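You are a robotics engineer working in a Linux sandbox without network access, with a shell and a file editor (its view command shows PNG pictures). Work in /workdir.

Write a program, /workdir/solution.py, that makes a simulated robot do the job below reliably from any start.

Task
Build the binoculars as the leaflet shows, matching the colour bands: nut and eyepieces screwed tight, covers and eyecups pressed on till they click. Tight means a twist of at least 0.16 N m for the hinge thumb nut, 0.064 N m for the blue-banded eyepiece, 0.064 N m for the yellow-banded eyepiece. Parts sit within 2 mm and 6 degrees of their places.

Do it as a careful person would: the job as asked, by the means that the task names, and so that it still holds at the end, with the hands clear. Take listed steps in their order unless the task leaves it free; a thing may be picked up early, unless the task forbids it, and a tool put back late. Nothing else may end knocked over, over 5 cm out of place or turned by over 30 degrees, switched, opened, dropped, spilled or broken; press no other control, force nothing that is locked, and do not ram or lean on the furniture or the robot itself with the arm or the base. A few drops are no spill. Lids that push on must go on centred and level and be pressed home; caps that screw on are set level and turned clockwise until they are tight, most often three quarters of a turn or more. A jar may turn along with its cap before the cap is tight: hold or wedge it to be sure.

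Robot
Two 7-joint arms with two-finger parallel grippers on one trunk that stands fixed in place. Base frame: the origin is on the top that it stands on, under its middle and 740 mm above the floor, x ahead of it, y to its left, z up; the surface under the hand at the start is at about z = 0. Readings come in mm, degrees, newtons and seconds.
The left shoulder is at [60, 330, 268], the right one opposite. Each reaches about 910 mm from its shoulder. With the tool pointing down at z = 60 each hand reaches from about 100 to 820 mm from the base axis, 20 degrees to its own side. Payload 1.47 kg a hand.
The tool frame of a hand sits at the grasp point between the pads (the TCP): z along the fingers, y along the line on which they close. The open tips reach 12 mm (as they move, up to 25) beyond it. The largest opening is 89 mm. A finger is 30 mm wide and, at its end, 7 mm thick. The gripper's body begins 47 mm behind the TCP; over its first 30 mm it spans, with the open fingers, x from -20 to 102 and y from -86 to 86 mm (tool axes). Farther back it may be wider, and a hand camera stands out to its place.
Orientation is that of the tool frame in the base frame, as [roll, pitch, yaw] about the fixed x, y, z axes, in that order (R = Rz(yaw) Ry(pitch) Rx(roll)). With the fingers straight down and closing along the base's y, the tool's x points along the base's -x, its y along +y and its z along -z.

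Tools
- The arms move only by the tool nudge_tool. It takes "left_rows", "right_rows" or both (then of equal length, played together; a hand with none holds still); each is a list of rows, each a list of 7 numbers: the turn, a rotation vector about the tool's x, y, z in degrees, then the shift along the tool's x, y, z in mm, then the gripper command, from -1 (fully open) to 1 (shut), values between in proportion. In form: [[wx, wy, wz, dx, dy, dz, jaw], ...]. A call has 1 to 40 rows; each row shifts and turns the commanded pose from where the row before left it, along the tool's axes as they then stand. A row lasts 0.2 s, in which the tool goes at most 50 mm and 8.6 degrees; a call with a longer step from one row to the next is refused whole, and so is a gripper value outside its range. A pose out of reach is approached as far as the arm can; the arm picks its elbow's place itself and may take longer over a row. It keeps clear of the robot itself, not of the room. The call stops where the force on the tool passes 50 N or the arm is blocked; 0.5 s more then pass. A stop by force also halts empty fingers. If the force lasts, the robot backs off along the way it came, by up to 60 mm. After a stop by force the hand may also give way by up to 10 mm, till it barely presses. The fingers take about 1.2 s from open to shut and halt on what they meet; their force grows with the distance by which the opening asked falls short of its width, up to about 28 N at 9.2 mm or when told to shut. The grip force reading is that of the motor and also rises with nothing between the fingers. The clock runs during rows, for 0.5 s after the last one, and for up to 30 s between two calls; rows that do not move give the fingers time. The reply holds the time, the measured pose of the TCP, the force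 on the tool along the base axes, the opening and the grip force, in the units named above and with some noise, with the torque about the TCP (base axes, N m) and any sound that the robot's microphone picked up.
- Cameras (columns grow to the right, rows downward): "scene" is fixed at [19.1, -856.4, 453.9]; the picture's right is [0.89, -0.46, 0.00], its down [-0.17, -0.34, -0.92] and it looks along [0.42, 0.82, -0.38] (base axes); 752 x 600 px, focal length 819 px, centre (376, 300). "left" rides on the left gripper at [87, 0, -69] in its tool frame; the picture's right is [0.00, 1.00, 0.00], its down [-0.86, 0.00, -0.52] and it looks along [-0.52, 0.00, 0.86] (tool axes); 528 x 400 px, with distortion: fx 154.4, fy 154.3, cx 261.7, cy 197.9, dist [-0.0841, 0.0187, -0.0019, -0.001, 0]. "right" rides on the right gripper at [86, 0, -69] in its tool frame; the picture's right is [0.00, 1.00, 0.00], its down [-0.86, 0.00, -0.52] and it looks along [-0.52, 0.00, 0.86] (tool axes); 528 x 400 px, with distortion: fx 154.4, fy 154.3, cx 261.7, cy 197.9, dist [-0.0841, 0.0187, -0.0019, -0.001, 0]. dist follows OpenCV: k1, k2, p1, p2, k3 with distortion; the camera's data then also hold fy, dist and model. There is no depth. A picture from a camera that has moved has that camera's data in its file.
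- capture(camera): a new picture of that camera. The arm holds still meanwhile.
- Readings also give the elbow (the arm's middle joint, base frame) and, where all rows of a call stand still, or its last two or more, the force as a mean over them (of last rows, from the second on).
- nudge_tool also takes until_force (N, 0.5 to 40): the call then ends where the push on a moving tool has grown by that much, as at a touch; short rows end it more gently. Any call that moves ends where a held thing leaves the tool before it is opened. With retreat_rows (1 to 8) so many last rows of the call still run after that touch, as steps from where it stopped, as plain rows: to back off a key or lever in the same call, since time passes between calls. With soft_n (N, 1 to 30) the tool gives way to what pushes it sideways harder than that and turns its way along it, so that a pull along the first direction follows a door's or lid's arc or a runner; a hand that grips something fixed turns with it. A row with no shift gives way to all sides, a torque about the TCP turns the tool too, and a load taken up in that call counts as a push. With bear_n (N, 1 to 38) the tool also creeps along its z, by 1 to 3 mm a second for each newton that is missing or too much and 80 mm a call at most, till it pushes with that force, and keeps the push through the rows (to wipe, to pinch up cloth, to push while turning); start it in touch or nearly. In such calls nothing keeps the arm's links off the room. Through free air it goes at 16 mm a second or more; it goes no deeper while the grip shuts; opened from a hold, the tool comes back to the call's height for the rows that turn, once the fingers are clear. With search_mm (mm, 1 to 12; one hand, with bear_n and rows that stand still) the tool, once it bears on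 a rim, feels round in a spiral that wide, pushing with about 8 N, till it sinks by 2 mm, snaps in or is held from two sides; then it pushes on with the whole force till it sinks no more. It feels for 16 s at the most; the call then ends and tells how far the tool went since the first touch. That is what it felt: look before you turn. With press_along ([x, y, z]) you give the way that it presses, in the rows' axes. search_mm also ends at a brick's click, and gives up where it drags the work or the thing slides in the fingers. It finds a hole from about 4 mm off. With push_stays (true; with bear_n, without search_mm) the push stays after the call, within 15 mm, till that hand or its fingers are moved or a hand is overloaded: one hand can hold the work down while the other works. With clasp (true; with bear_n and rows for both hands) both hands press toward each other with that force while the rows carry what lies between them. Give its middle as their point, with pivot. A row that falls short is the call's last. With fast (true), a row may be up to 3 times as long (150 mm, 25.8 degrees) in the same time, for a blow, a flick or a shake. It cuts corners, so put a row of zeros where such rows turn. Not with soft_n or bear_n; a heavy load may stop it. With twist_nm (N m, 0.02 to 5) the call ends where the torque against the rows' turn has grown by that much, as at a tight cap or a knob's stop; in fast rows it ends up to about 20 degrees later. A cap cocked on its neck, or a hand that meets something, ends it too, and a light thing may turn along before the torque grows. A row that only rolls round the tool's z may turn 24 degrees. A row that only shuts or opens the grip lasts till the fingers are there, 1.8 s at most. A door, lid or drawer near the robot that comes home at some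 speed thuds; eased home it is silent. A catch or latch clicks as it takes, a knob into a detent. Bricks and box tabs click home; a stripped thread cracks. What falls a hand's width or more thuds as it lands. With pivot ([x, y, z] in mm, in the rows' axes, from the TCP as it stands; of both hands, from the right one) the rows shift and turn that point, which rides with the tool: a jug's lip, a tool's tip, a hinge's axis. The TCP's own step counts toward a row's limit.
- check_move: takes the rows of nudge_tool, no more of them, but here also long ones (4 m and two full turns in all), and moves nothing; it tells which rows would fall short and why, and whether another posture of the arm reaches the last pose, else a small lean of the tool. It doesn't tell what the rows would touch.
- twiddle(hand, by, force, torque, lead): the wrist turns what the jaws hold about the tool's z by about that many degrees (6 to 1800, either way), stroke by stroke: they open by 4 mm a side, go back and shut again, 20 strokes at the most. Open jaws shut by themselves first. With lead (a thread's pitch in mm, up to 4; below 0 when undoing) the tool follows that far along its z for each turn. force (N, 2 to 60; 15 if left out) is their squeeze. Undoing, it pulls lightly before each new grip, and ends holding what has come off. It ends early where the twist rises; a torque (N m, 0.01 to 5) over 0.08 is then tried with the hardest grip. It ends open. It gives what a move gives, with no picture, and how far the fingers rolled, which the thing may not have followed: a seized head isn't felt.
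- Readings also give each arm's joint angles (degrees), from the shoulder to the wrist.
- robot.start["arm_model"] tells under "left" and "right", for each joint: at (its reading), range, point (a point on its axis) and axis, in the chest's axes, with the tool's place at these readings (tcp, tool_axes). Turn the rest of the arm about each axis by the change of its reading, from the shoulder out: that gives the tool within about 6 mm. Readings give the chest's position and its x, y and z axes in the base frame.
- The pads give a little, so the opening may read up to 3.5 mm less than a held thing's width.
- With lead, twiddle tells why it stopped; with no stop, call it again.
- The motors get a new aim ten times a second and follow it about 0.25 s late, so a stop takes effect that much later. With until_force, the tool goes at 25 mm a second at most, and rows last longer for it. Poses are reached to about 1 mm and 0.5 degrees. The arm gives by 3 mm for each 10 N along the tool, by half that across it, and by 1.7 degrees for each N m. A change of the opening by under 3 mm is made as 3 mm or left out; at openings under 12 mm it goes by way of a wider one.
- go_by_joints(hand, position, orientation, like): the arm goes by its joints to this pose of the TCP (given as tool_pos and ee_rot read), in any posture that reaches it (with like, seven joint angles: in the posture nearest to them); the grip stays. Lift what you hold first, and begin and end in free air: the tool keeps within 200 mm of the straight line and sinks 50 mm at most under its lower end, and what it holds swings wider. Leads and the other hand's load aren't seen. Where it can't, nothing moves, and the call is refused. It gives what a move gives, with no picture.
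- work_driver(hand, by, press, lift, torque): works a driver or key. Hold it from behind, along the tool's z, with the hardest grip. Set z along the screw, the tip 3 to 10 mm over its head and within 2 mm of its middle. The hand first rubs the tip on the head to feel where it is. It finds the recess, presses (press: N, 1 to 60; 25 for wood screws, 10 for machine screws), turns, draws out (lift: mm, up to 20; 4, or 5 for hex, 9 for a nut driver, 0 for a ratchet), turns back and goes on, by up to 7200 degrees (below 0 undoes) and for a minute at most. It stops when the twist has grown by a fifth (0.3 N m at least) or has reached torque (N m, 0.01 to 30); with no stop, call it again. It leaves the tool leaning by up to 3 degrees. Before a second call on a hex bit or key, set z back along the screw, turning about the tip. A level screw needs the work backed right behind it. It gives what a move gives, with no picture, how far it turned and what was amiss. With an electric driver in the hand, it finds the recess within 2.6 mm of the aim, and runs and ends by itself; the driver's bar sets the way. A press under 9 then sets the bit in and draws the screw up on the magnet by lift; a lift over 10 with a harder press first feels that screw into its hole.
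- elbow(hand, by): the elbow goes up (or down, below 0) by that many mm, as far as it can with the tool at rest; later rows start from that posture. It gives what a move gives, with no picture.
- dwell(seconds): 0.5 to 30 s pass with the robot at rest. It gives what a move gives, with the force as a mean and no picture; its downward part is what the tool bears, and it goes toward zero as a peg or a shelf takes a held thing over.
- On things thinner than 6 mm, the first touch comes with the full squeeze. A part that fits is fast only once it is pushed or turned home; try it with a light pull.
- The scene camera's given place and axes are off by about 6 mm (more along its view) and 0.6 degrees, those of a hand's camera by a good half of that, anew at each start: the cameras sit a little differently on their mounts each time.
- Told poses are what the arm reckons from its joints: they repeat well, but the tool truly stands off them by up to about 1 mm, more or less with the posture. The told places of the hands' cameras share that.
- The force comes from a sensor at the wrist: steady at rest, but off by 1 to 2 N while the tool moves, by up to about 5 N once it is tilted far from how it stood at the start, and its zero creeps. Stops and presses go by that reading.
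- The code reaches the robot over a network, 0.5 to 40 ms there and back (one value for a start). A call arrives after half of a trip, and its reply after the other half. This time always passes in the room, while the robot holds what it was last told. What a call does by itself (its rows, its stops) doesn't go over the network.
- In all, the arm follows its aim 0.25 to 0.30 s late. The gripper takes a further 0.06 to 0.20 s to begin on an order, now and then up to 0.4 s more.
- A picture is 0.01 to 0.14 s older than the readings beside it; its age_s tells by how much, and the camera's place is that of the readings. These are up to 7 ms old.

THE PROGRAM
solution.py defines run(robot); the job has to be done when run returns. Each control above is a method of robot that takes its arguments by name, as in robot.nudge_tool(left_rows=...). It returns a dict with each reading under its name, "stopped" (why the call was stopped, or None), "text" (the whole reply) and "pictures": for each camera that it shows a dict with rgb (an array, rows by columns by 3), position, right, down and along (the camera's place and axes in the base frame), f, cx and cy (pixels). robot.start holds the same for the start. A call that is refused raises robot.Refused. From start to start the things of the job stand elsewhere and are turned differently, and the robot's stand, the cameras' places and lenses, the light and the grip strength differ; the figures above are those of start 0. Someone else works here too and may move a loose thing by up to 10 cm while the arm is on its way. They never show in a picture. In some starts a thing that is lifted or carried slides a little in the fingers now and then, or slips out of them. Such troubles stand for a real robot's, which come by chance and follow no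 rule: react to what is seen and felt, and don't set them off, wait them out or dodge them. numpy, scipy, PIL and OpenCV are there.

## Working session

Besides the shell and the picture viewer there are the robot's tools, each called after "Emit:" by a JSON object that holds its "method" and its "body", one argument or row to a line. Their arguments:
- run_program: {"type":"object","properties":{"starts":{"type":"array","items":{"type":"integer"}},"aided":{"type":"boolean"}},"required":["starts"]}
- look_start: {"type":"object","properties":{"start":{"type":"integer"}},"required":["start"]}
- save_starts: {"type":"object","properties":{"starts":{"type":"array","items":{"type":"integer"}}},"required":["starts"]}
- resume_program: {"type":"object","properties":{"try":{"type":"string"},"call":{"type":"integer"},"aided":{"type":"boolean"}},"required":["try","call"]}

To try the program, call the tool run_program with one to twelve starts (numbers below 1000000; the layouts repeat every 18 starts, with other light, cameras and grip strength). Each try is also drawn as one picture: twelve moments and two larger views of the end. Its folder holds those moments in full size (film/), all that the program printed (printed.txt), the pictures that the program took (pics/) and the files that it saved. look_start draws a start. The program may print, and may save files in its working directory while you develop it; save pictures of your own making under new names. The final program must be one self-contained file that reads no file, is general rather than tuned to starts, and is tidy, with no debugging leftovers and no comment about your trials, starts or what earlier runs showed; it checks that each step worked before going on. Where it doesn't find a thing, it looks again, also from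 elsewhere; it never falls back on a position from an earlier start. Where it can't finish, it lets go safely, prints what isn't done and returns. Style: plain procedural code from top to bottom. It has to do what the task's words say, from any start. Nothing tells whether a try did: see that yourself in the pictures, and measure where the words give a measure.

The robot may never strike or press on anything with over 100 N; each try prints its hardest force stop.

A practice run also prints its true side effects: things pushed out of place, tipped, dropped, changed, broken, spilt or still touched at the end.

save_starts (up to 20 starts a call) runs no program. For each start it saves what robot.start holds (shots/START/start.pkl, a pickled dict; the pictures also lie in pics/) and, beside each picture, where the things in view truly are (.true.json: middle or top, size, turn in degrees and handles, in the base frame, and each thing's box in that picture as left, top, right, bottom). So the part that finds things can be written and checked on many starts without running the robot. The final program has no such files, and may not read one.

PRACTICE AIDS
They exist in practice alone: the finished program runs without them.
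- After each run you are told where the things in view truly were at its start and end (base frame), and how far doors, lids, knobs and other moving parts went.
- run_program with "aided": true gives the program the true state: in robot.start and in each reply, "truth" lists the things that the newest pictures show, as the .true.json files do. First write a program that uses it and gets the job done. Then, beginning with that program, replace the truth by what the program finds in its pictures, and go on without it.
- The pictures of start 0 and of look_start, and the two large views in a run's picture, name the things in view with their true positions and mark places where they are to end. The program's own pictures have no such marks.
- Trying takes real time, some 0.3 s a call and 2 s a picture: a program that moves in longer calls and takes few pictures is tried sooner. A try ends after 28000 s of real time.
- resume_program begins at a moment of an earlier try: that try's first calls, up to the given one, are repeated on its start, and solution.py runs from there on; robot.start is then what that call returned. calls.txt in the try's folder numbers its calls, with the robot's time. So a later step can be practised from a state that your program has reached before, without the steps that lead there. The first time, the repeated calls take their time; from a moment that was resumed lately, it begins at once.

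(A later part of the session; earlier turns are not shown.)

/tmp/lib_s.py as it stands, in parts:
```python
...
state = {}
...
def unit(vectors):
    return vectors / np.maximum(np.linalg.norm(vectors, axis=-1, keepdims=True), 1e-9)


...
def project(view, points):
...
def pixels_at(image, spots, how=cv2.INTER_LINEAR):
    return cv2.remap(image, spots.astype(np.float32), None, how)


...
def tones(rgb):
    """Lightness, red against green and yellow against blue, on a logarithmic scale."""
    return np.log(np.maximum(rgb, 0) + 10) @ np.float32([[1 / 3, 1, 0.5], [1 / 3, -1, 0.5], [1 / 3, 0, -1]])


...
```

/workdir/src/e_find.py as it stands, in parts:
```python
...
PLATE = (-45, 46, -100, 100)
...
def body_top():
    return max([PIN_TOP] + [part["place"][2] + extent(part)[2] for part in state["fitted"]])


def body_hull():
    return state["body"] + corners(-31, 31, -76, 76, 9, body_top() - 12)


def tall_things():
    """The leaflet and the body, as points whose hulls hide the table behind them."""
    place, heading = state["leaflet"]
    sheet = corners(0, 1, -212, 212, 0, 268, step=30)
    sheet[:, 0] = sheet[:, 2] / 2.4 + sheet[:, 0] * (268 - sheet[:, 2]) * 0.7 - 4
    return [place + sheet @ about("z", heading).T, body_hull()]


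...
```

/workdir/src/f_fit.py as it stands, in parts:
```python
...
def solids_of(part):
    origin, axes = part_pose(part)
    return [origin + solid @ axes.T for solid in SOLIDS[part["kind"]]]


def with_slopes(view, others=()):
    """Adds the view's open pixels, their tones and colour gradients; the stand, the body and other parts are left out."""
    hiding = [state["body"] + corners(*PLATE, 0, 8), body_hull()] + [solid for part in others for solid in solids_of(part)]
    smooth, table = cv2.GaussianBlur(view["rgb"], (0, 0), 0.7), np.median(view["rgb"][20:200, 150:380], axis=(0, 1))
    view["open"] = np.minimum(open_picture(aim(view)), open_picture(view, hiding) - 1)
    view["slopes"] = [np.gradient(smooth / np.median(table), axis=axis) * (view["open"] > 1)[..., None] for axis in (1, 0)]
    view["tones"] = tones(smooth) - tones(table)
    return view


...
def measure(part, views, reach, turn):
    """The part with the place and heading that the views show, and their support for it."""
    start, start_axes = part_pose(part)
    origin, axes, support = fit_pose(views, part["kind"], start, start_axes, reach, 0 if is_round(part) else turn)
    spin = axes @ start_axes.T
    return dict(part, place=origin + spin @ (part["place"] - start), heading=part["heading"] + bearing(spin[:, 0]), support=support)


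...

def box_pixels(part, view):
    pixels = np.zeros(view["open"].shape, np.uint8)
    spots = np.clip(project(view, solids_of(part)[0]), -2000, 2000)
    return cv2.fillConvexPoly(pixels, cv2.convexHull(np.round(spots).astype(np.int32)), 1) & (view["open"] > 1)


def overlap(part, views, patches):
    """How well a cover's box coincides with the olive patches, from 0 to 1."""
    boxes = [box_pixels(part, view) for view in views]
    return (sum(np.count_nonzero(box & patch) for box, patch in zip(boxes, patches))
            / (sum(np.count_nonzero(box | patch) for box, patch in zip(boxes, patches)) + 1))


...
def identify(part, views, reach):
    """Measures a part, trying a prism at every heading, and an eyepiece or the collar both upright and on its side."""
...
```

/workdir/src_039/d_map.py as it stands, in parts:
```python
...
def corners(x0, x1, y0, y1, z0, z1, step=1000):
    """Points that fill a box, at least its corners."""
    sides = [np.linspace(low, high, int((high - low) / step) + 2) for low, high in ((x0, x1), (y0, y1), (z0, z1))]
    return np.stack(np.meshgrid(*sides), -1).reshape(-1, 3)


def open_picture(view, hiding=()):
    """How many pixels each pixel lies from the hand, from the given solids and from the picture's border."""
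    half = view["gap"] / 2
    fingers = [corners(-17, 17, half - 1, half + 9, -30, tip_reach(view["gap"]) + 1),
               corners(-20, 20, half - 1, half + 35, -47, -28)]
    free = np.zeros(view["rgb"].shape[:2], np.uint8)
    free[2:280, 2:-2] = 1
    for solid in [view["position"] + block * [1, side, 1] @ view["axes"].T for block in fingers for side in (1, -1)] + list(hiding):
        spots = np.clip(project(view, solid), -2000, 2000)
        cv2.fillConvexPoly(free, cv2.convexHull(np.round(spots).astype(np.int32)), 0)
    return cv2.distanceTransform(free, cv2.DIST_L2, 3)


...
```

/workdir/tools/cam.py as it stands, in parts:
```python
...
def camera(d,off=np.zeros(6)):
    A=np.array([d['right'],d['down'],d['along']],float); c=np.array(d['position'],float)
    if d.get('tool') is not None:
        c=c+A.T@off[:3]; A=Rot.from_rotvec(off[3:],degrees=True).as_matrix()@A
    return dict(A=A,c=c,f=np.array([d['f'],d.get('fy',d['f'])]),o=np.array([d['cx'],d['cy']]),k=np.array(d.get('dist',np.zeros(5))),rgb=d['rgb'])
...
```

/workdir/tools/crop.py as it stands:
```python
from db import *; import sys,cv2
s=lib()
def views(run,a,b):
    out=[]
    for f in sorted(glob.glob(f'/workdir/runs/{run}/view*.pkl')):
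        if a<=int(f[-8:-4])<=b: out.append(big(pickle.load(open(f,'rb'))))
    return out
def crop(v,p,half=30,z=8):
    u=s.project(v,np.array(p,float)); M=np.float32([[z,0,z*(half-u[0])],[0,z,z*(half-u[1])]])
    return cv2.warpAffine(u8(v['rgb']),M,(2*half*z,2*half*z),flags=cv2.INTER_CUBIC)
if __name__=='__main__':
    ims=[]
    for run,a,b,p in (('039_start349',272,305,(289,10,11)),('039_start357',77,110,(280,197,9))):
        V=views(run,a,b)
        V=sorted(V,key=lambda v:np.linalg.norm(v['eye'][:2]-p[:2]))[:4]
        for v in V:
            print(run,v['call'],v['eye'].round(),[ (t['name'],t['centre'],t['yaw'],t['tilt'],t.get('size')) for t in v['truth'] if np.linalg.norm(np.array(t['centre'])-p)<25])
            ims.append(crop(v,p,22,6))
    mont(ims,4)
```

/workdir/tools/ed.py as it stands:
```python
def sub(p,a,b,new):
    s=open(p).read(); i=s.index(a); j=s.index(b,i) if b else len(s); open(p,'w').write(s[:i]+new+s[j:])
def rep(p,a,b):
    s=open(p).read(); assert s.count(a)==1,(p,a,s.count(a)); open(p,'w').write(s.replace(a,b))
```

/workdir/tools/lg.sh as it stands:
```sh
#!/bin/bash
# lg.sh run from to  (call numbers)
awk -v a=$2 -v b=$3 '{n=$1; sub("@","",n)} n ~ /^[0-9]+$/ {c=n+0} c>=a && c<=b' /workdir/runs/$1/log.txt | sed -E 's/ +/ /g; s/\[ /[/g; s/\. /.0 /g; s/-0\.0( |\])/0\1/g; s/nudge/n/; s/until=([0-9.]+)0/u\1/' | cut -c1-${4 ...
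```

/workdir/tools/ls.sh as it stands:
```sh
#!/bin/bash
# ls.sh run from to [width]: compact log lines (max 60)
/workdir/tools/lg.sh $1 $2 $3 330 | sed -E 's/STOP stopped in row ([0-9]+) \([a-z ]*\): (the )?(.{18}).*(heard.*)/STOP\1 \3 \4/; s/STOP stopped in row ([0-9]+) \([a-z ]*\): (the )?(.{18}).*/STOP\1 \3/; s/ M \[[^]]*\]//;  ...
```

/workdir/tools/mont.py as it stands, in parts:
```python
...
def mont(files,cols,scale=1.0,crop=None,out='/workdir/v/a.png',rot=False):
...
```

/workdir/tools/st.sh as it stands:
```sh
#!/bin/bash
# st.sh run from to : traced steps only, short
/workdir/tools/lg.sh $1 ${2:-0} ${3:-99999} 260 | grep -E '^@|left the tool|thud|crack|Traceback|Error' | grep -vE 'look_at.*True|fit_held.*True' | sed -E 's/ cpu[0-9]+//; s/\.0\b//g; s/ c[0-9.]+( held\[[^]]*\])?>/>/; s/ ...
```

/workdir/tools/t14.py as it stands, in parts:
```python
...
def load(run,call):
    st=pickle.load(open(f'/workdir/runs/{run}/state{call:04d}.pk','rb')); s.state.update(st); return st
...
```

```bash
cd /workdir; tools/ls.sh 041_start374 560 564 170; tools/ls.sh 041_start374 640 652 170; grep -A9 'take_stock' runs/041_start374/log.txt | grep 'bare' | cut -c1-100; cd tools; python3 - <<'E'
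from crop import *
ims=[]
for run,c,p in (('041_start374',563,(374,98,10)),('041_start374',643,(374,98,10)),('041_start374',647,(374,98,10)),('041_start374',735,(376,112,10)),('041_start377',635,(455,300,10)),('041_start377',639,(455,300,10)),('041_start377',642,(455,300,10)),('041_start377',768,(455,300,10))):
    V=views(run,c-1,c+1)
    if V: ims.append(crop(V[0],p,70,2)); print(V[0]['call'],V[0]['tag'],V[0]['eye'].round())
mont(ims,4)
E
```

```text
@560 1148s choose_grip bare prism [9 -45.8 83 ] [0] -> <left shove bare prism [376.9 99.9] 95 spec[270 0 0 11 95] c3.5>
 561 1151s l n1 [324.3 96.2 172.4] [-90 -0.1 -0.1] F [0.7 0.4 -1.1] gap 0 
 562 1155s l n15 [377.1 99.9 105.5] [-174.6 -0.1 -0.1] F [0.9 0.7 -1 ] gap 0 q [12 -4 24 143 2 40 -140] 
 truth look_at bare prism [374, 98, 10] -82 0 in tool [3.4 -1.8 95.5]
@563 1155s look_at -> False
 looked <bare prism [376.9 99.9] 95 fit0.82 sup0.00>
@640 1349s choose_grip bare prism [9 -45.8 83 ] [1] -> <right shove bare prism [376.9 99.5] 93 spec[270 0 0 11 93] c3.6>
 641 1351s r n1 [295.8 -736.8 329.5] [-59.9 -0.1 -0.1] F [-0.3 -0.1 -0.5] gap 0 
 642 1359s r n35 [378.7 99.2 104.4] [3.1 0 -0.2] F [-0.4 -0.1 0 ] gap 0 q [10 30 48 110 -28 53 69] 
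 truth look_at bare prism [374, 98, 10] -82 0 in tool [-4.8 0.6 94.4]
@643 1359s look_at -> True
 looked <bare prism [377.6 110.8] 91 fit0.80 sup0.23>
@644 1359s choose_grip bare prism [9 -45.8 83 ] [1] -> <right shove bare prism [377.6 110.8] 91 spec[270 0 0 11 90] c3.5>
 645 1362s r n1 [378.7 99.1 104.4] [3.1 0 -0.2] F [-0.4 0 0 ] gap 0 
 646 1364s r n5 [377.5 110.8 105.3] [1.6 0 -0.2] F [-0.4 0.1 0.1] gap 0 
 truth look_at bare prism [374, 98, 10] -82 0 in tool [-3.9 12.4 95.3]
@647 1364s look_at -> True
 looked <bare prism [377.6 112.4] 90 fit0.80 sup0.22>
 648 1365s r n3 [377.8 78.2 86.1] [-0.1 0.1 -0.1] F [-0.2 0.2 -0.4] gap 0 
 649 1369s r n13 u4 [377.8 78.8 35.2] [-0.1 0 -0.1] F [-0.2 0 0 ] gap 0 
 650 1370s r n21 u5 [377.9 92.4 35.1] [-0.1 0 -0.2] F [-0.1 0.5 0 ] gap 0 STOP5 force on the tool 
 651 1372s r n4 [377.4 88.6 80.7] [-0.1 0.1 0 ] F [0.3 0.7 -0.2] gap 0 
@651 1372s shove <right shove bare prism [377.6 122.4] 90 spec[270 0 0 11 90] c3.5> -> False
   <bare prism [344.2 329.5] 34 fit0.96 sup0.34> 
   <bare prism [344.  328.9] 31 fit0.97 sup0.33> 
   <bare prism [343.9 328.5] 30 fit0.96 sup0.33> 
   <bare prism [ 386.8 -166.5] 110 fit0.91 sup0.74 p90 r270> 
563 look_at [289.  92. 177.]
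643 look_at [466. 104. 174.]
647 look_at [465. 113. 175.]
735 look_at [289. 108. 173.]
635 look_at [512. 377. 180.]
639 look_at [490. 379. 180.]
642 take [532. 259. 138.]
768 look_at [412. 219. 181.]
```

View /workdir/v/a.png

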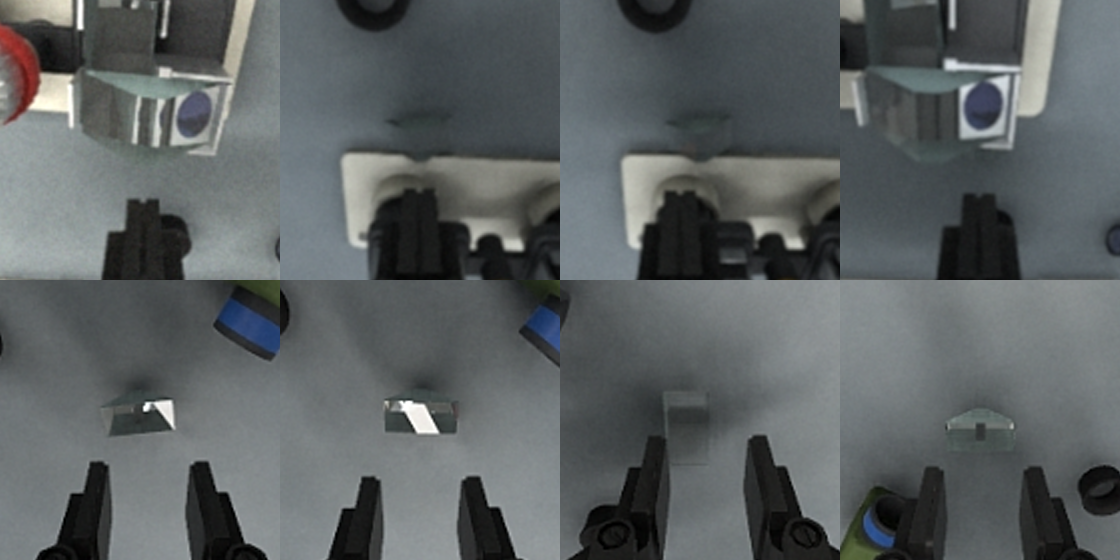

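```bash
cd /workdir; for f in runs/0{36,37,39,41}_*/log.txt; do grep -B3 '^@.* shove <' $f | grep 'until=5\|^@.* shove <' | sed 's/M \[[^]]*\]//; s/stopped in //; s/  */ /g' | awk -v r=$(echo $f | cut -c6-17) '/^@/{print r, $4,$5,$6,$7, substr($0,index($0,"spec")), "|", s; next}{s=$4 " " (index($0,"STOP")?substr($0,index($0,"STOP"),40):"ok")}'; done | cut -c1-170; tools/st.sh 041_start375 880 1300 130 | grep -v 'take_stock\|get_clear\|push\|press_h' | tail -18
```

```text
036_start314 <left shove bare prism spec[ 90 -15 -28 2 90] c4.2> -> True cpu0 | nudge13 ok
036_start319 <right shove dioptre ring spec[270 -30 0 2 180] c3.3> -> True cpu0 | nudge13 STOP row 8 (right hand): the force on th
036_start319 <right shove dioptre ring spec[270 -30 0 2 180] c3.3> -> True cpu0 | nudge13 ok
036_start320 <right shove bare prism spec[90 30 0 2 90] c3.4> -> True cpu0 | nudge22 ok
036_start320 <right shove bare prism spec[270 0 0 11 135] c3.3> -> True cpu0 | nudge21 ok
037_start327 <right shove bare prism spec[270 0 0 11 270] c3.1> -> True cpu0 | nudge13 ok
037_start327 <right shove blue eyepiece spec[270 -30 -15 2 53] c4.7> -> False cpu0 | nudge13 ok
037_start327 <right shove blue eyepiece spec[270 -30 -15 2 54] c3.9> -> False cpu0 | nudge13 ok
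037_start334 <left shove dioptre ring spec[270 -30 0 2 270] c3.8> -> True cpu0 | nudge22 STOP row 7 (left hand): the force on the
037_start336 <left shove bare prism spec[ 90 -30 -15 2 270] c4.0> -> True cpu0 | nudge13 ok
037_start338 <right shove bare prism spec[270 0 0 11 96] c3.6> -> True cpu0 | nudge22 ok
037_start340 <right shove bare prism spec[270 0 0 2 180] c3.0> -> True cpu0 | nudge13 ok
037_start340 <left shove bare prism spec[270 30 28 2 225] c3.7> -> True cpu0 | nudge13 STOP row 9 (left hand): the force on the
037_start340 <left shove bare prism spec[270 15 28 11 225] c4.3> -> True cpu0 | nudge13 STOP row 11 (left hand): the force on th
037_start340 <left shove dioptre ring spec[270 -30 0 2 0] c3.3> -> False cpu0 | nudge21 STOP row 4 (left hand): the force on the
037_start340 <left shove dioptre ring spec[ 90 -30 0 2 180] c3.3> -> True cpu0 | nudge22 STOP row 9 (left hand): the force on the
039_start309 <right shove bare prism spec[270 0 0 11 270] c3.1> -> True cpu0 | nudge13 ok
039_start309 <left shove dioptre ring spec[270 -30 0 2 0] c3.3> -> True cpu0 | nudge22 STOP row 8 (left hand): the force on the
039_start326 <left shove bare prism spec[270 0 0 2 270] c3.1> -> True cpu0 | nudge13 ok
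039_start327 <left shove dioptre ring spec[270 -30 0 2 0] c3.3> -> False cpu0 | nudge21 STOP row 6 (left hand): the force on the
039_start339 <right shove dioptre ring spec[270 -30 28 2 45] c4.6> -> False cpu0 | nudge30 STOP row 6 (right hand): the force on th
039_start339 <right shove dioptre ring spec[ 90 -30 -15 2 225] c4.6> -> False cpu0 | nudge22 STOP row 6 (right hand): the force on th
039_start345 <right shove bare prism spec[270 0 0 11 270] c3.2> -> True cpu0 | nudge13 ok
039_start345 <left shove dioptre ring spec[270 -30 0 2 0] c3.3> -> False cpu0 | nudge22 STOP row 6 (left hand): the force on the
041_start373 <right shove dioptre ring spec[270 -30 0 2 180] c3.3> -> True cpu0 | nudge13 ok
041_start374 <right shove bare prism spec[270 0 0 11 90] c3.5> -> False cpu0 | nudge21 STOP row 5 (right hand): the force on th
041_start376 <right shove bare prism spec[270 -15 0 2 180] c3.2> -> True cpu0 | nudge13 ok
041_start376 <right shove bare prism spec[90 0 0 2 45] c3.2> -> True cpu0 | nudge13 STOP row 10 (right hand): the force on t
041_start376 <right shove bare prism spec[270 -15 15 2 187] c3.3> -> True cpu0 | nudge13 ok
041_start376 <left shove dioptre ring spec[270 -30 0 2 0] c3.3> -> False cpu0 | nudge22 STOP row 7 (left hand): the force on the
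@912 1793s do_step dioptre ring [-11 36 129.] 146 -> True
@916 1793s choose <right shove dioptre ring [114.1 254.4] 0 spec[270 -30 -15 2 45]>
@919 1802s look_at -> False
@962 1896s choose <right move dioptre ring [114.3 254.6] 0 spec[300 -30 0 1.5 7 ]>
@966 1908s look_at -> False
@1009 2003s choose <right shove dioptre ring [114.8 253.8] 0 spec[90 -30 0 2 225]>
@1013 2016s look_at -> False
@1055 2106s choose <right move dioptre ring [114.9 254.1] 0 spec[300 -30 0 1.5 7 ]>
@1059 2119s look_at -> False
@1101 2211s choose <right shove dioptre ring [114.4 254.2] 0 spec[90 -30 -15 2 225]>
@1105 2224s look_at -> False
@1147 2315s choose <right move dioptre ring [114.7 253.7] 0 spec[300 -30 0 1.5 0 ]>
@1153 2329s take -> False
@1196 2423s choose <right shove dioptre ring [114.6 254.2] 0 spec[270 -30 0 2 45]>
@1200 2436s look_at -> False
@1242 2527s choose <right shove dioptre ring [114.4 253.9] 0 spec[90 -30 15 2 225]>
@1246 2540s look_at -> False
@1246 2540s do_step dioptre ring [-11 -36 129.] 146 -> False
```

```bash
cd /workdir; tools/ls.sh 041_start375 916 920 200;  tools/ls.sh 041_start375 962 967 200; tools/ls.sh 041_start375 1147 1154 200; grep -n 'STOP' runs/041_start372/log.txt | grep -v 'force on the tool \(grew\|has grown\)\|until\|twist' | cut -c1-220 | head; grep -m3 'STOP' runs/041_start372/log.txt | cut -c1-260
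```

```text
@916 1793s choose_grip dioptre ring [-11 -36 129.] [0] -> <right shove dioptre ring [114.1 254.4] 0 spec[270 -30 -15 2 45] c4.6>
 917 1796s r n1 [254.1 85.9 208.5] [89.9 0 0.1] F [0.1 -0.6 -1.3] gap 0 
 918 1802s r n22 [151.1 243.1 91.8] [-44.7 -30.1 -14.8] F [0.4 1.2 -2.7] gap 0 q [34 41 43 102 9 49 105] 
 truth look_at dioptre ring [115, 254, 5] -51 0 in tool [14.7 -6.4 93.3]
@919 1802s look_at -> False
 looked <dioptre ring [114.1 254.4] 0 fit0.89 sup0.00>
 SHORT right row 2 (row 2: the arm would meet the other arm; short by 97 mm and 17 degrees; no clear posture reaches the last pose from here; it does with the tool turned by [11, -11, 0] degrees about
 SHORT right row 2 (row 2: the arm would meet the other arm; short by 153 mm and 25 degrees; no clear posture reaches the last pose from here)
@962 1896s choose_grip dioptre ring [-11 -36 129.] [1] -> <right move dioptre ring [114.3 254.6] 0 spec[300 -30 0 1.5 7 ] c4.2>
 963 1897s r n1 [294.7 -736.7 329.8] [-59.8 0.1 -0.1] F [-0.2 -0.2 -1.2] gap 45.5 
 964 1906s r n40 [220.7 225.7 154.2] [-60 -27.8 -0.1] F [0 0.8 -3.3] gap 45.5 q [27 21 45 117 14 31 116] 
 965 1907s r n6 [116.6 254.4 105.1] [-60.2 -29.8 -0.2] F [0.3 0.8 -3.2] gap 45.5 
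 966 1908s r n3 u4 [116.9 254.2 105 ] [-60.2 -29.8 -0.1] F [0.1 1.3 -3.1] gap 45.5 
@966 1908s look_at -> False
 looked <dioptre ring [114.3 254.6] 0 fit0.77 sup0.67>
 SHORT right row 2 (row 2: the arm would meet the other arm; short by 119 mm and 20 degrees; no clear posture reaches the last pose from here)
 SHORT right row 1, 2 (row 1: the arm would meet the robot's body; short by 20 mm and 0 degrees; no clear posture reaches the last pose from here)
@1147 2315s choose_grip dioptre ring [-11 -36 129.] [5] -> <right move dioptre ring [114.7 253.7] 0 spec[300 -30 0 1.5 0 ] c4.6>
 1148 2317s r n1 [295 -736.8 329.8] [-59.8 -0.2 0.1] F [0.2 -0.1 -1.8] gap 45.5 
 1149 2326s r n40 [222.8 225.9 157.3] [-60.3 -28.1 -0.1] F [0.2 1.2 -3.2] gap 45.5 q [17 25 55 118 4 30 123] 
 1150 2327s r n6 [118.6 254.9 104.3] [-60.1 -30.3 0.1] F [0.2 1.3 -3.7] gap 45.5 
 truth look_at dioptre ring [115, 254, 5] -51 0 in tool [49.2 3.7 86.2]
@1151 2327s look_at -> True
 looked <dioptre ring [115.2 253.3] 0 fit0.73 sup0.68>
 1152 2328s r n3 [119.1 254.7 104.4] [-60.1 -30.3 0.1] F [0.3 1.2 -3.7] gap 45.5 
 1153 2329s r n4 u4 [119 254.8 103.2] [-60.1 -30.3 0.1] F [0.3 1.3 -3.4] gap 45.5 
@1153 2329s take <right move dioptre ring [115.2 253.3] 0 spec[300 -30 0 1.5 0 ] c4.6> -> False
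 SHORT right row 2 (row 2: the arm would meet the other arm; short by 112 mm and 19 degrees; no clear posture reaches the last pose from here; it does with the tool turned by [26, 15, 0] degrees about
 SHORT right row 1, 2 (row 1: the arm would meet the robot's body; short by 21 mm and 0 degrees; no clear posture reaches the last pose from here)
785:      697 1400s l nudge19 [316.1 103.2 152.1] [85.9 -0.   0.3] F [0.2 1.4 1.7] M [-0.1, 0.07, -0.01] gap 45.2 q [  6 -23  35 149  17  52 114] STOP stopped in row 3 (left hand): the force on the tool passed its limit 
1122:      979 1869s r nudge4 [304.8 185.1 182.3] [90.1 -0.2 -0.1] F [ 0.  -0.1  1.4] M [0.09, 0.12, -0.01] gap 24.1 STOP stopped in row 1 (right hand): the held thing left the tool; the comma
      79 203s l nudge7 until=4.00 [440.3 159.8  70.1] [-24.2  51.7   0.2] F [-0.1 -0.6  0.5] M [0.11, 0.08, 0.08] gap 17.2 STOP stopped in row 5 (left hand): the force on the tool changed by as much
      135 344s r nudge19 until=2.50 [ 460.7 -279.3   34.6] [37.2  0.1  0.1] F [ 0.1 -0.1  0.1] M [0.0, 0.05, 0.0] gap 15.8 STOP stopped in row 13 (right hand): the force on the tool changed by as mu
      154 371s r nudge20 until=2.50 [ 506.3 -195.7   25.4] [48.2 59.9 -0.3] F [ 0.1 -0.3  0.4] M [0.05, 0.01, 0.06] gap 18.2 STOP stopped in row 15 (right hand): the force on the tool changed by as mu
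```

```bash
cd /workdir; tools/ls.sh 041_start372 690 700 190; cat > /tmp/e1.py <<'E'
import sys; sys.path.insert(0,'/workdir/tools')
from ed import *
rep('src/d_map.py','''        spots = np.clip(project(view, solid), -2000, 2000)
        cv2.fillConvexPoly(free, cv2.convexHull(np.round(spots).astype(np.int32)), 0)
''','''        paint_hull(free, view, solid, 0)
''')
rep('src/d_map.py','''def open_picture(''','''def paint_hull(pixels, view, points, value):
    """Paints the outline of those points that lie before the camera."""
    points = points[unit(points - view["eye"]) @ view["frame"][2] > 0.28]
    if len(points):
        cv2.fillConvexPoly(pixels, cv2.convexHull(np.round(project(view, points)).astype(np.int32)), value)
    return pixels


def open_picture(''')
sub('src/f_fit.py','def box_pixels','def overlap','''def box_pixels(part, view):
    return paint_hull(np.zeros(view["open"].shape, np.uint8), view, solids_of(part)[0], 1) & (view["open"] > 1)


''')
rep('src/f_fit.py','corners(*PLATE, 0, 8), body_hull()','corners(*PLATE, 0, 8, step=20), body_hull()')
rep('src/e_find.py','corners(-31, 31, -76, 76, 9, body_top() - 12)','corners(-31, 31, -76, 76, 9, body_top() - 12, step=15)')
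rep('src/e_find.py','''    sheet = corners(0, 1, -212, 212, 0, 268, step=30)''','''    sheet = corners(0, 1, -212, 212, 0, 268, step=15)''')
E
python3 /tmp/e1.py; cd tools; cat > t20.py <<'E'
from crop import *
import t14
def st(run,call):
    f=[f for f in sorted(glob.glob(f'/workdir/runs/{run}/state*.pk')) if int(f[-7:-3])<=call][-1]; s.state.update(pickle.load(open(f,'rb')))
if __name__=='__main__':
  st('041_start375',919); v=views('041_start375',919,919)[0]; print(s.identify(v['grip']['part'],[s.with_slopes(v)],20))
  for c in (643,647):
    st('041_start374',c); v=s.with_slopes(views('041_start374',c,c)[0]); p=v['grip']['part']; t=dict(p,place=np.array([374,98,0.]),heading=98)
    for q,r in ((t,1),(p,5),(p,20)):
        m=s.measure(q,[v],r,12); print(c,r,m['place'],m['heading'],m['support'])
E
python3 t20.py
```

```text
 690 1393s l n40 u2.5 [315.5 103.7 110.9] [90 -0.1 -0.2] F [0.2 0.9 -0.3] gap 58.7 
 691 1395s l n13 u2.5 [315.9 103.9 108.3] [90 -0.1 -0.2] F [0.4 0.8 -0.4] gap 58.7 STOP5 force on the tool 
@691 1395s feel_in [315.4 103.7 101.8] [90 0 0.] 44.80 -> True
 truth let_go yellow-banded prism cover [316, 104, 97] -90 1 in tool [0.1 0.1 11.3]
 693 1396s l n1 [315.9 103.9 108.2] [90 -0.1 -0.2] F [0.5 0.8 0 ] gap 71 
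 694 1397s l n5 [316.2 103.6 163.7] [90 -0.1 -0.2] F [0.4 0.6 0 ] gap 71 
 695 1398s l n1 [316.4 103.6 163.7] [90 -0.1 -0.2] F [0.3 0.9 0 ] gap 44.9 
 697 1400s l n19 [316.1 103.2 152.1] [85.9 0 0.3] F [0.2 1.4 1.7] gap 45.2 q [6 -23 35 149 17 52 114] STOP3 force on the tool  heard: snap
@697 1400s touch_top left yellow cover [0 -46 59.2] -> 17.95
 698 1401s l n4 [315.6 103.1 197.3] [85.9 -0.2 -0.1] F [0.1 0.6 0 ] gap 44.9 
@698 1401s press_home left yellow cover [0 -46 59.2] 2 -> 17.95
 699 1402s l n1 [315.7 103.2 197.1] [85.9 -0.2 0 ] F [0.3 0.5 -0.3] gap 71 
 700 1403s l n3 [315.3 103.9 164.3] [90.2 -0.1 0.1] F [0.1 0.7 0.1] gap 71 
{'kind': 'dioptre ring', 'fit': np.float32(0.8854744), 'place': array([115.04, 253.41,   0.  ]), 'heading': np.float64(0.0), 'pitch': 0, 'roll': 0, 'support': np.float64(0.5993494178764859)}
643 1 [374.67  98.52   0.  ] 98.0 0.2406879283417388
643 5 [377.84  99.86   0.  ] 108.544 0.22892249708636847
643 20 [377.61 110.31   0.  ] 92.384 0.225825773034805
647 1 [374.1   98.14   0.  ] 98.0 0.2693429546829258
647 5 [377.74 112.47   0.  ] 89.824 0.22613305460308541
647 20 [377.69 112.42   0.  ] 89.824 0.2262556891143886
```

```bash
cd /workdir/tools; cat > t21.py <<'E'
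from t20 import *
def bare():
    out=[]
    for d in sorted(glob.glob('/workdir/runs/03[79]_start*')+glob.glob('/workdir/runs/041_start*')):
        run=d.split('/')[-1]; L=open(d+'/log.txt').read().split('\n')
        for i,l in enumerate(L):
            if l.startswith('@') and ' look_at <' in l and 'bare prism' in l:
                c=int(l[1:].split()[0]); V=views(run,c,c)
                if V and V[0]['truth']:
                    v=V[0]; p=v['grip']['part']; T=[t for t in v['truth'] if t['name']=='bare prism' and t['tilt']<5 and np.linalg.norm(t['centre'][:2]-p['place'][:2])<22 and t['centre'][2]<20]
                    if T: out.append((run,c,v,T[0]))
    return out
if __name__=='__main__':
    B=bare(); pickle.dump([(r,c,dict(v,rgb=u8(v['rgb'])),t) for r,c,v,t in B],open('/workdir/v/bare.pkl','wb')); print(len(B)); ims=[]
    for run,c,v,t in [b for b in B if b[0]=='041_start374'][-3:-1]+B[::11][:6]:
        tn=s.tones(cv2.GaussianBlur(v['rgb'],(0,0),1.2)); tn-=np.median(tn[20:200,150:380],axis=(0,1))
        ims+=[crop(dict(v,rgb=v['rgb']*150/np.median(v['rgb'][20:200,150:380])),t['centre'],36,2),crop(dict(v,rgb=np.repeat(128-900*tn[...,1:2],3,-1)),t['centre'],36,2)]
    mont(ims,8)
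E
python3 t21.py
```

```text
132
```

View /workdir/v/a.png

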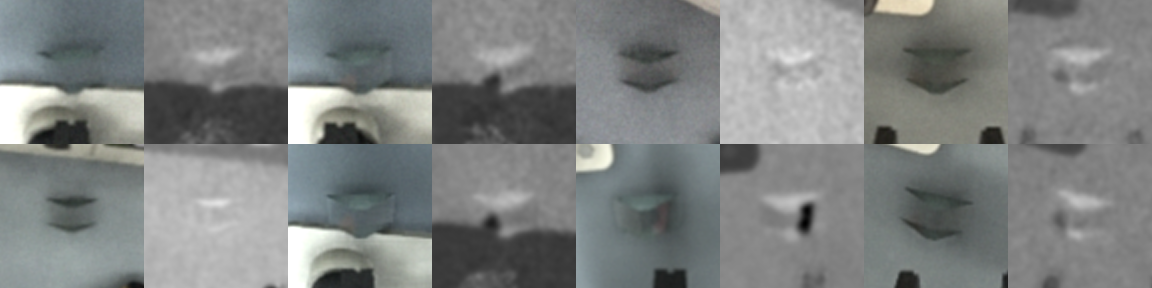

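```bash
cd /workdir/tools; cat > t22.py <<'E'
from t20 import *
B=pickle.load(open('/workdir/v/bare.pkl','rb')); B=[b for k,b in enumerate(B) if b[0]!='041_start374' or k%2]
def prep():
    out=[]
    for run,c,v,t in B:
        st(run,c); v=big(v); p=v['grip']['part']
        if p['pitch']: continue
        out.append((run,c,s.with_slopes(v,[o for o in v['parts'] if 5<np.linalg.norm(o['place']-p['place'])<100]),t))
    return out
def evalu(P,f,name):
    rows=[]; rng=np.random.default_rng(0)
    for run,c,v,t in P:
        p=v['grip']['part']; m=f(p,v); d=(m['place'][:2]-t['centre'][:2]); e=np.linalg.norm(d); h=abs((m['heading']-t['yaw']+90)%180-90)
        rows.append((e,h,m['support']))
        if e>3 or h>7: print('   ',run,c,'e%.1f h%.0f sup%.2f'%rows[-1])
    r=np.array(rows); print(name,len(r),'e',np.percentile(r[:,0],[50,90,100]),'h',np.percentile(r[:,1],[50,90,100]),'sup',np.percentile(r[:,2],[0,10,50,100]))
if __name__=='__main__':
    P=prep()[::2]+prep()[-8:]; evalu(P,lambda p,v:s.identify(p,[v],20),'base')
    far=[s.identify(dict(v['grip']['part'],place=v['grip']['part']['place']+50*v['axes'][:,1]*[1,1,0]),[v],20)['support'] for _,_,v,_ in P[::3]]; print('empty',np.sort(far))
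E
time python3 t22.py
```

```text
    037_start326 298 e4.6 h2 sup0.27
    037_start332 476 e3.3 h5 sup0.24
    037_start338 272 e3.9 h1 sup0.00
    037_start340 284 e26.0 h80 sup0.22
    037_start340 382 e3.4 h4 sup0.22
    039_start326 303 e8.6 h85 sup0.38
    039_start326 311 e3.9 h89 sup0.21
    041_start371 563 e2.6 h8 sup0.28
    041_start374 563 e3.4 h3 sup0.00
    041_start376 583 e9.2 h88 sup0.33
    041_start376 595 e29.0 h88 sup0.21
base 73 e [ 0.74  3.43 28.98] h [ 0.82  3.42 89.14] sup [0.   0.22 0.32 0.64]
empty [0.   0.12 0.12 0.14 0.16 0.16 0.17 0.17 0.17 0.18 0.18 0.19 0.19 0.19 0.2  0.2  0.21 0.23 0.24 0.24 0.25 0.25 0.3  0.35 0.4 ]
real	0m57.099s
user	1m44.198s
sys	0m2.693s
```

```bash
cd /workdir/tools; cat > t23.py <<'E'
from t22 import *
P=prep(); P=[q for q in P[::2]+P[-8:] if (q[0],q[1]) not in (('037_start338',272),('041_start374',563))]
def make(w,k):
    def es(view,spots,across):
        right,down=view['slopes']
        ch=(s.pixels_at(right,spots,cv2.INTER_CUBIC)*across[:,:1]+s.pixels_at(down,spots,cv2.INTER_CUBIC)*across[:,1:])@np.float32(w)
        return ch/(abs(ch)+k)
    return es
w,k=eval(sys.argv[1]); s.edge_support=make(w,k)
evalu(P,lambda p,v:s.identify(p,[v],20),str((w,k)))
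far=[s.identify(dict(v['grip']['part'],place=v['grip']['part']['place']+50*v['axes'][:,1]*[1,1,0]),[v],20)['support'] for _,_,v,_ in P[::3]]; print('empty',np.sort(far))
E
export OMP_NUM_THREADS=1 OPENBLAS_NUM_THREADS=1; (python3 t23.py '(-1,0,0),0.05' > /tmp/o1 &  python3 t23.py '(-2,1,0),0.05' > /tmp/o2; wait); cat /tmp/o1 /tmp/o2
```

```text
    037_start326 298 e3.1 h68 sup0.19
    037_start326 378 e10.3 h18 sup0.19
    037_start332 476 e4.2 h8 sup0.21
    037_start333 239 e9.5 h29 sup0.15
    037_start334 223 e9.2 h7 sup0.24
    037_start335 219 e9.2 h20 sup0.28
    037_start335 258 e5.2 h5 sup0.23
    037_start336 414 e10.8 h23 sup0.18
    037_start336 489 e5.2 h5 sup0.26
    037_start338 318 e9.3 h27 sup0.22
    037_start338 345 e7.8 h0 sup0.20
    037_start339 261 e10.2 h15 sup0.17
    037_start340 254 e4.6 h4 sup0.28
    037_start340 284 e2.8 h85 sup0.17
    037_start340 382 e8.3 h1 sup0.17
    037_start340 447 e5.3 h7 sup0.29
    037_start340 531 e4.1 h8 sup0.24
    039_start309 491 e4.7 h5 sup0.21
    039_start310 333 e6.0 h1 sup0.29
    039_start326 311 e2.6 h68 sup0.16
    039_start326 389 e5.5 h10 sup0.27
    039_start326 452 e4.9 h6 sup0.17
    039_start327 502 e8.8 h1 sup0.21
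    039_start329 291 e11.6 h24 sup0.18
    039_start329 386 e8.1 h2 sup0.24
    039_start339 328 e7.1 h1 sup0.23
    039_start342 294 e8.4 h10 sup0.23
    039_start345 314 e9.1 h10 sup0.20
    041_start368 568 e4.2 h5 sup0.31
    041_start368 679 e4.4 h3 sup0.20
    041_start371 475 e5.3 h6 sup0.22
    041_start371 563 e5.4 h1 sup0.24
    041_start372 558 e5.7 h7 sup0.20
    041_start373 368 e7.9 h8 sup0.14
    041_start375 568 e5.8 h4 sup0.17
    041_start376 474 e4.7 h4 sup0.25
    041_start376 583 e8.4 h3 sup0.25
    041_start376 595 e4.5 h79 sup0.12
    041_start376 650 e7.4 h1 sup0.20
    041_start376 666 e5.2 h5 sup0.24
    041_start376 683 e9.0 h8 sup0.25
    041_start376 654 e6.0 h4 sup0.30
    041_start376 666 e5.2 h5 sup0.24
    041_start376 675 e6.1 h5 sup0.25
    041_start376 683 e9.0 h8 sup0.25
    041_start376 687 e5.0 h4 sup0.27
((-1, 0, 0), 0.05) 71 e [ 4.75  9.2  11.58] h [ 4.26 23.42 85.49] sup [0.12 0.17 0.25 0.71]
empty [0.06 0.07 0.07 0.08 0.09 0.09 0.09 0.11 0.12 0.12 0.12 0.13 0.15 0.15 0.18 0.18 0.2  0.2  0.3  0.3  0.32 0.33 0.35 0.35]
    037_start326 298 e3.5 h80 sup0.20
    037_start332 476 e4.3 h8 sup0.23
    037_start333 239 e7.1 h3 sup0.14
    037_start334 223 e6.8 h7 sup0.26
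    037_start335 219 e10.2 h20 sup0.26
    037_start335 258 e4.7 h4 sup0.24
    037_start336 414 e3.4 h2 sup0.16
    037_start336 489 e11.0 h25 sup0.26
    037_start338 318 e9.1 h26 sup0.19
    037_start338 345 e6.2 h9 sup0.17
    037_start339 261 e11.8 h29 sup0.17
    037_start340 254 e4.6 h5 sup0.30
    037_start340 284 e2.9 h86 sup0.18
    037_start340 382 e8.2 h1 sup0.15
    037_start340 447 e5.2 h8 sup0.30
    039_start309 491 e3.8 h6 sup0.24
    039_start310 333 e5.5 h2 sup0.30
    039_start326 311 e2.5 h67 sup0.17
    039_start326 452 e6.8 h6 sup0.15
    039_start329 291 e4.4 h4 sup0.17
    039_start329 386 e8.1 h2 sup0.23
    039_start339 328 e7.0 h0 sup0.24
    039_start342 294 e5.0 h6 sup0.25
    039_start345 314 e5.6 h6 sup0.18
    041_start368 679 e4.0 h3 sup0.18
    041_start371 475 e11.2 h25 sup0.21
    041_start371 563 e6.0 h1 sup0.25
    041_start372 558 e5.7 h6 sup0.21
    041_start373 368 e7.1 h10 sup0.15
    041_start376 583 e6.1 h4 sup0.26
    041_start376 595 e5.0 h77 sup0.12
    041_start376 650 e4.3 h6 sup0.21
    041_start376 666 e4.0 h5 sup0.27
    041_start376 683 e8.9 h8 sup0.24
    041_start376 666 e4.0 h5 sup0.27
    041_start376 683 e8.9 h8 sup0.24
    041_start376 687 e4.9 h4 sup0.28
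((-2, 1, 0), 0.05) 71 e [ 2.97  8.24 11.83] h [ 3.34 24.74 86.13] sup [0.12 0.17 0.26 0.7 ]
empty [0.08 0.08 0.09 0.09 0.09 0.1  0.12 0.12 0.12 0.13 0.13 0.13 0.14 0.17 0.18 0.19 0.2  0.2  0.25 0.28 0.31 0.32 0.35 0.35]
```

```bash
cd /workdir; wc -l src/*; cat mk.sh
```

```text
   61 src/a_head.py
  188 src/b_arm.py
   45 src/c_cam.py
   65 src/d_map.py
   90 src/d_parts.py
  131 src/e_find.py
  185 src/f_fit.py
   81 src/f_mount.py
  292 src/g_plan.py
  246 src/h_take.py
  239 src/i_fit.py
 1623 total
#!/bin/bash
# mk.sh [final | statefile [last]]
cd /workdir
if [ "$1" = final ]; then cat src/*.py > solution.py; else (cat src/*.py tools/dev.py; echo "RESUME='$1'; LAST=${2:-99}") > solution.py; fi
python3 -m py_compile solution.py && wc -l solution.py
```

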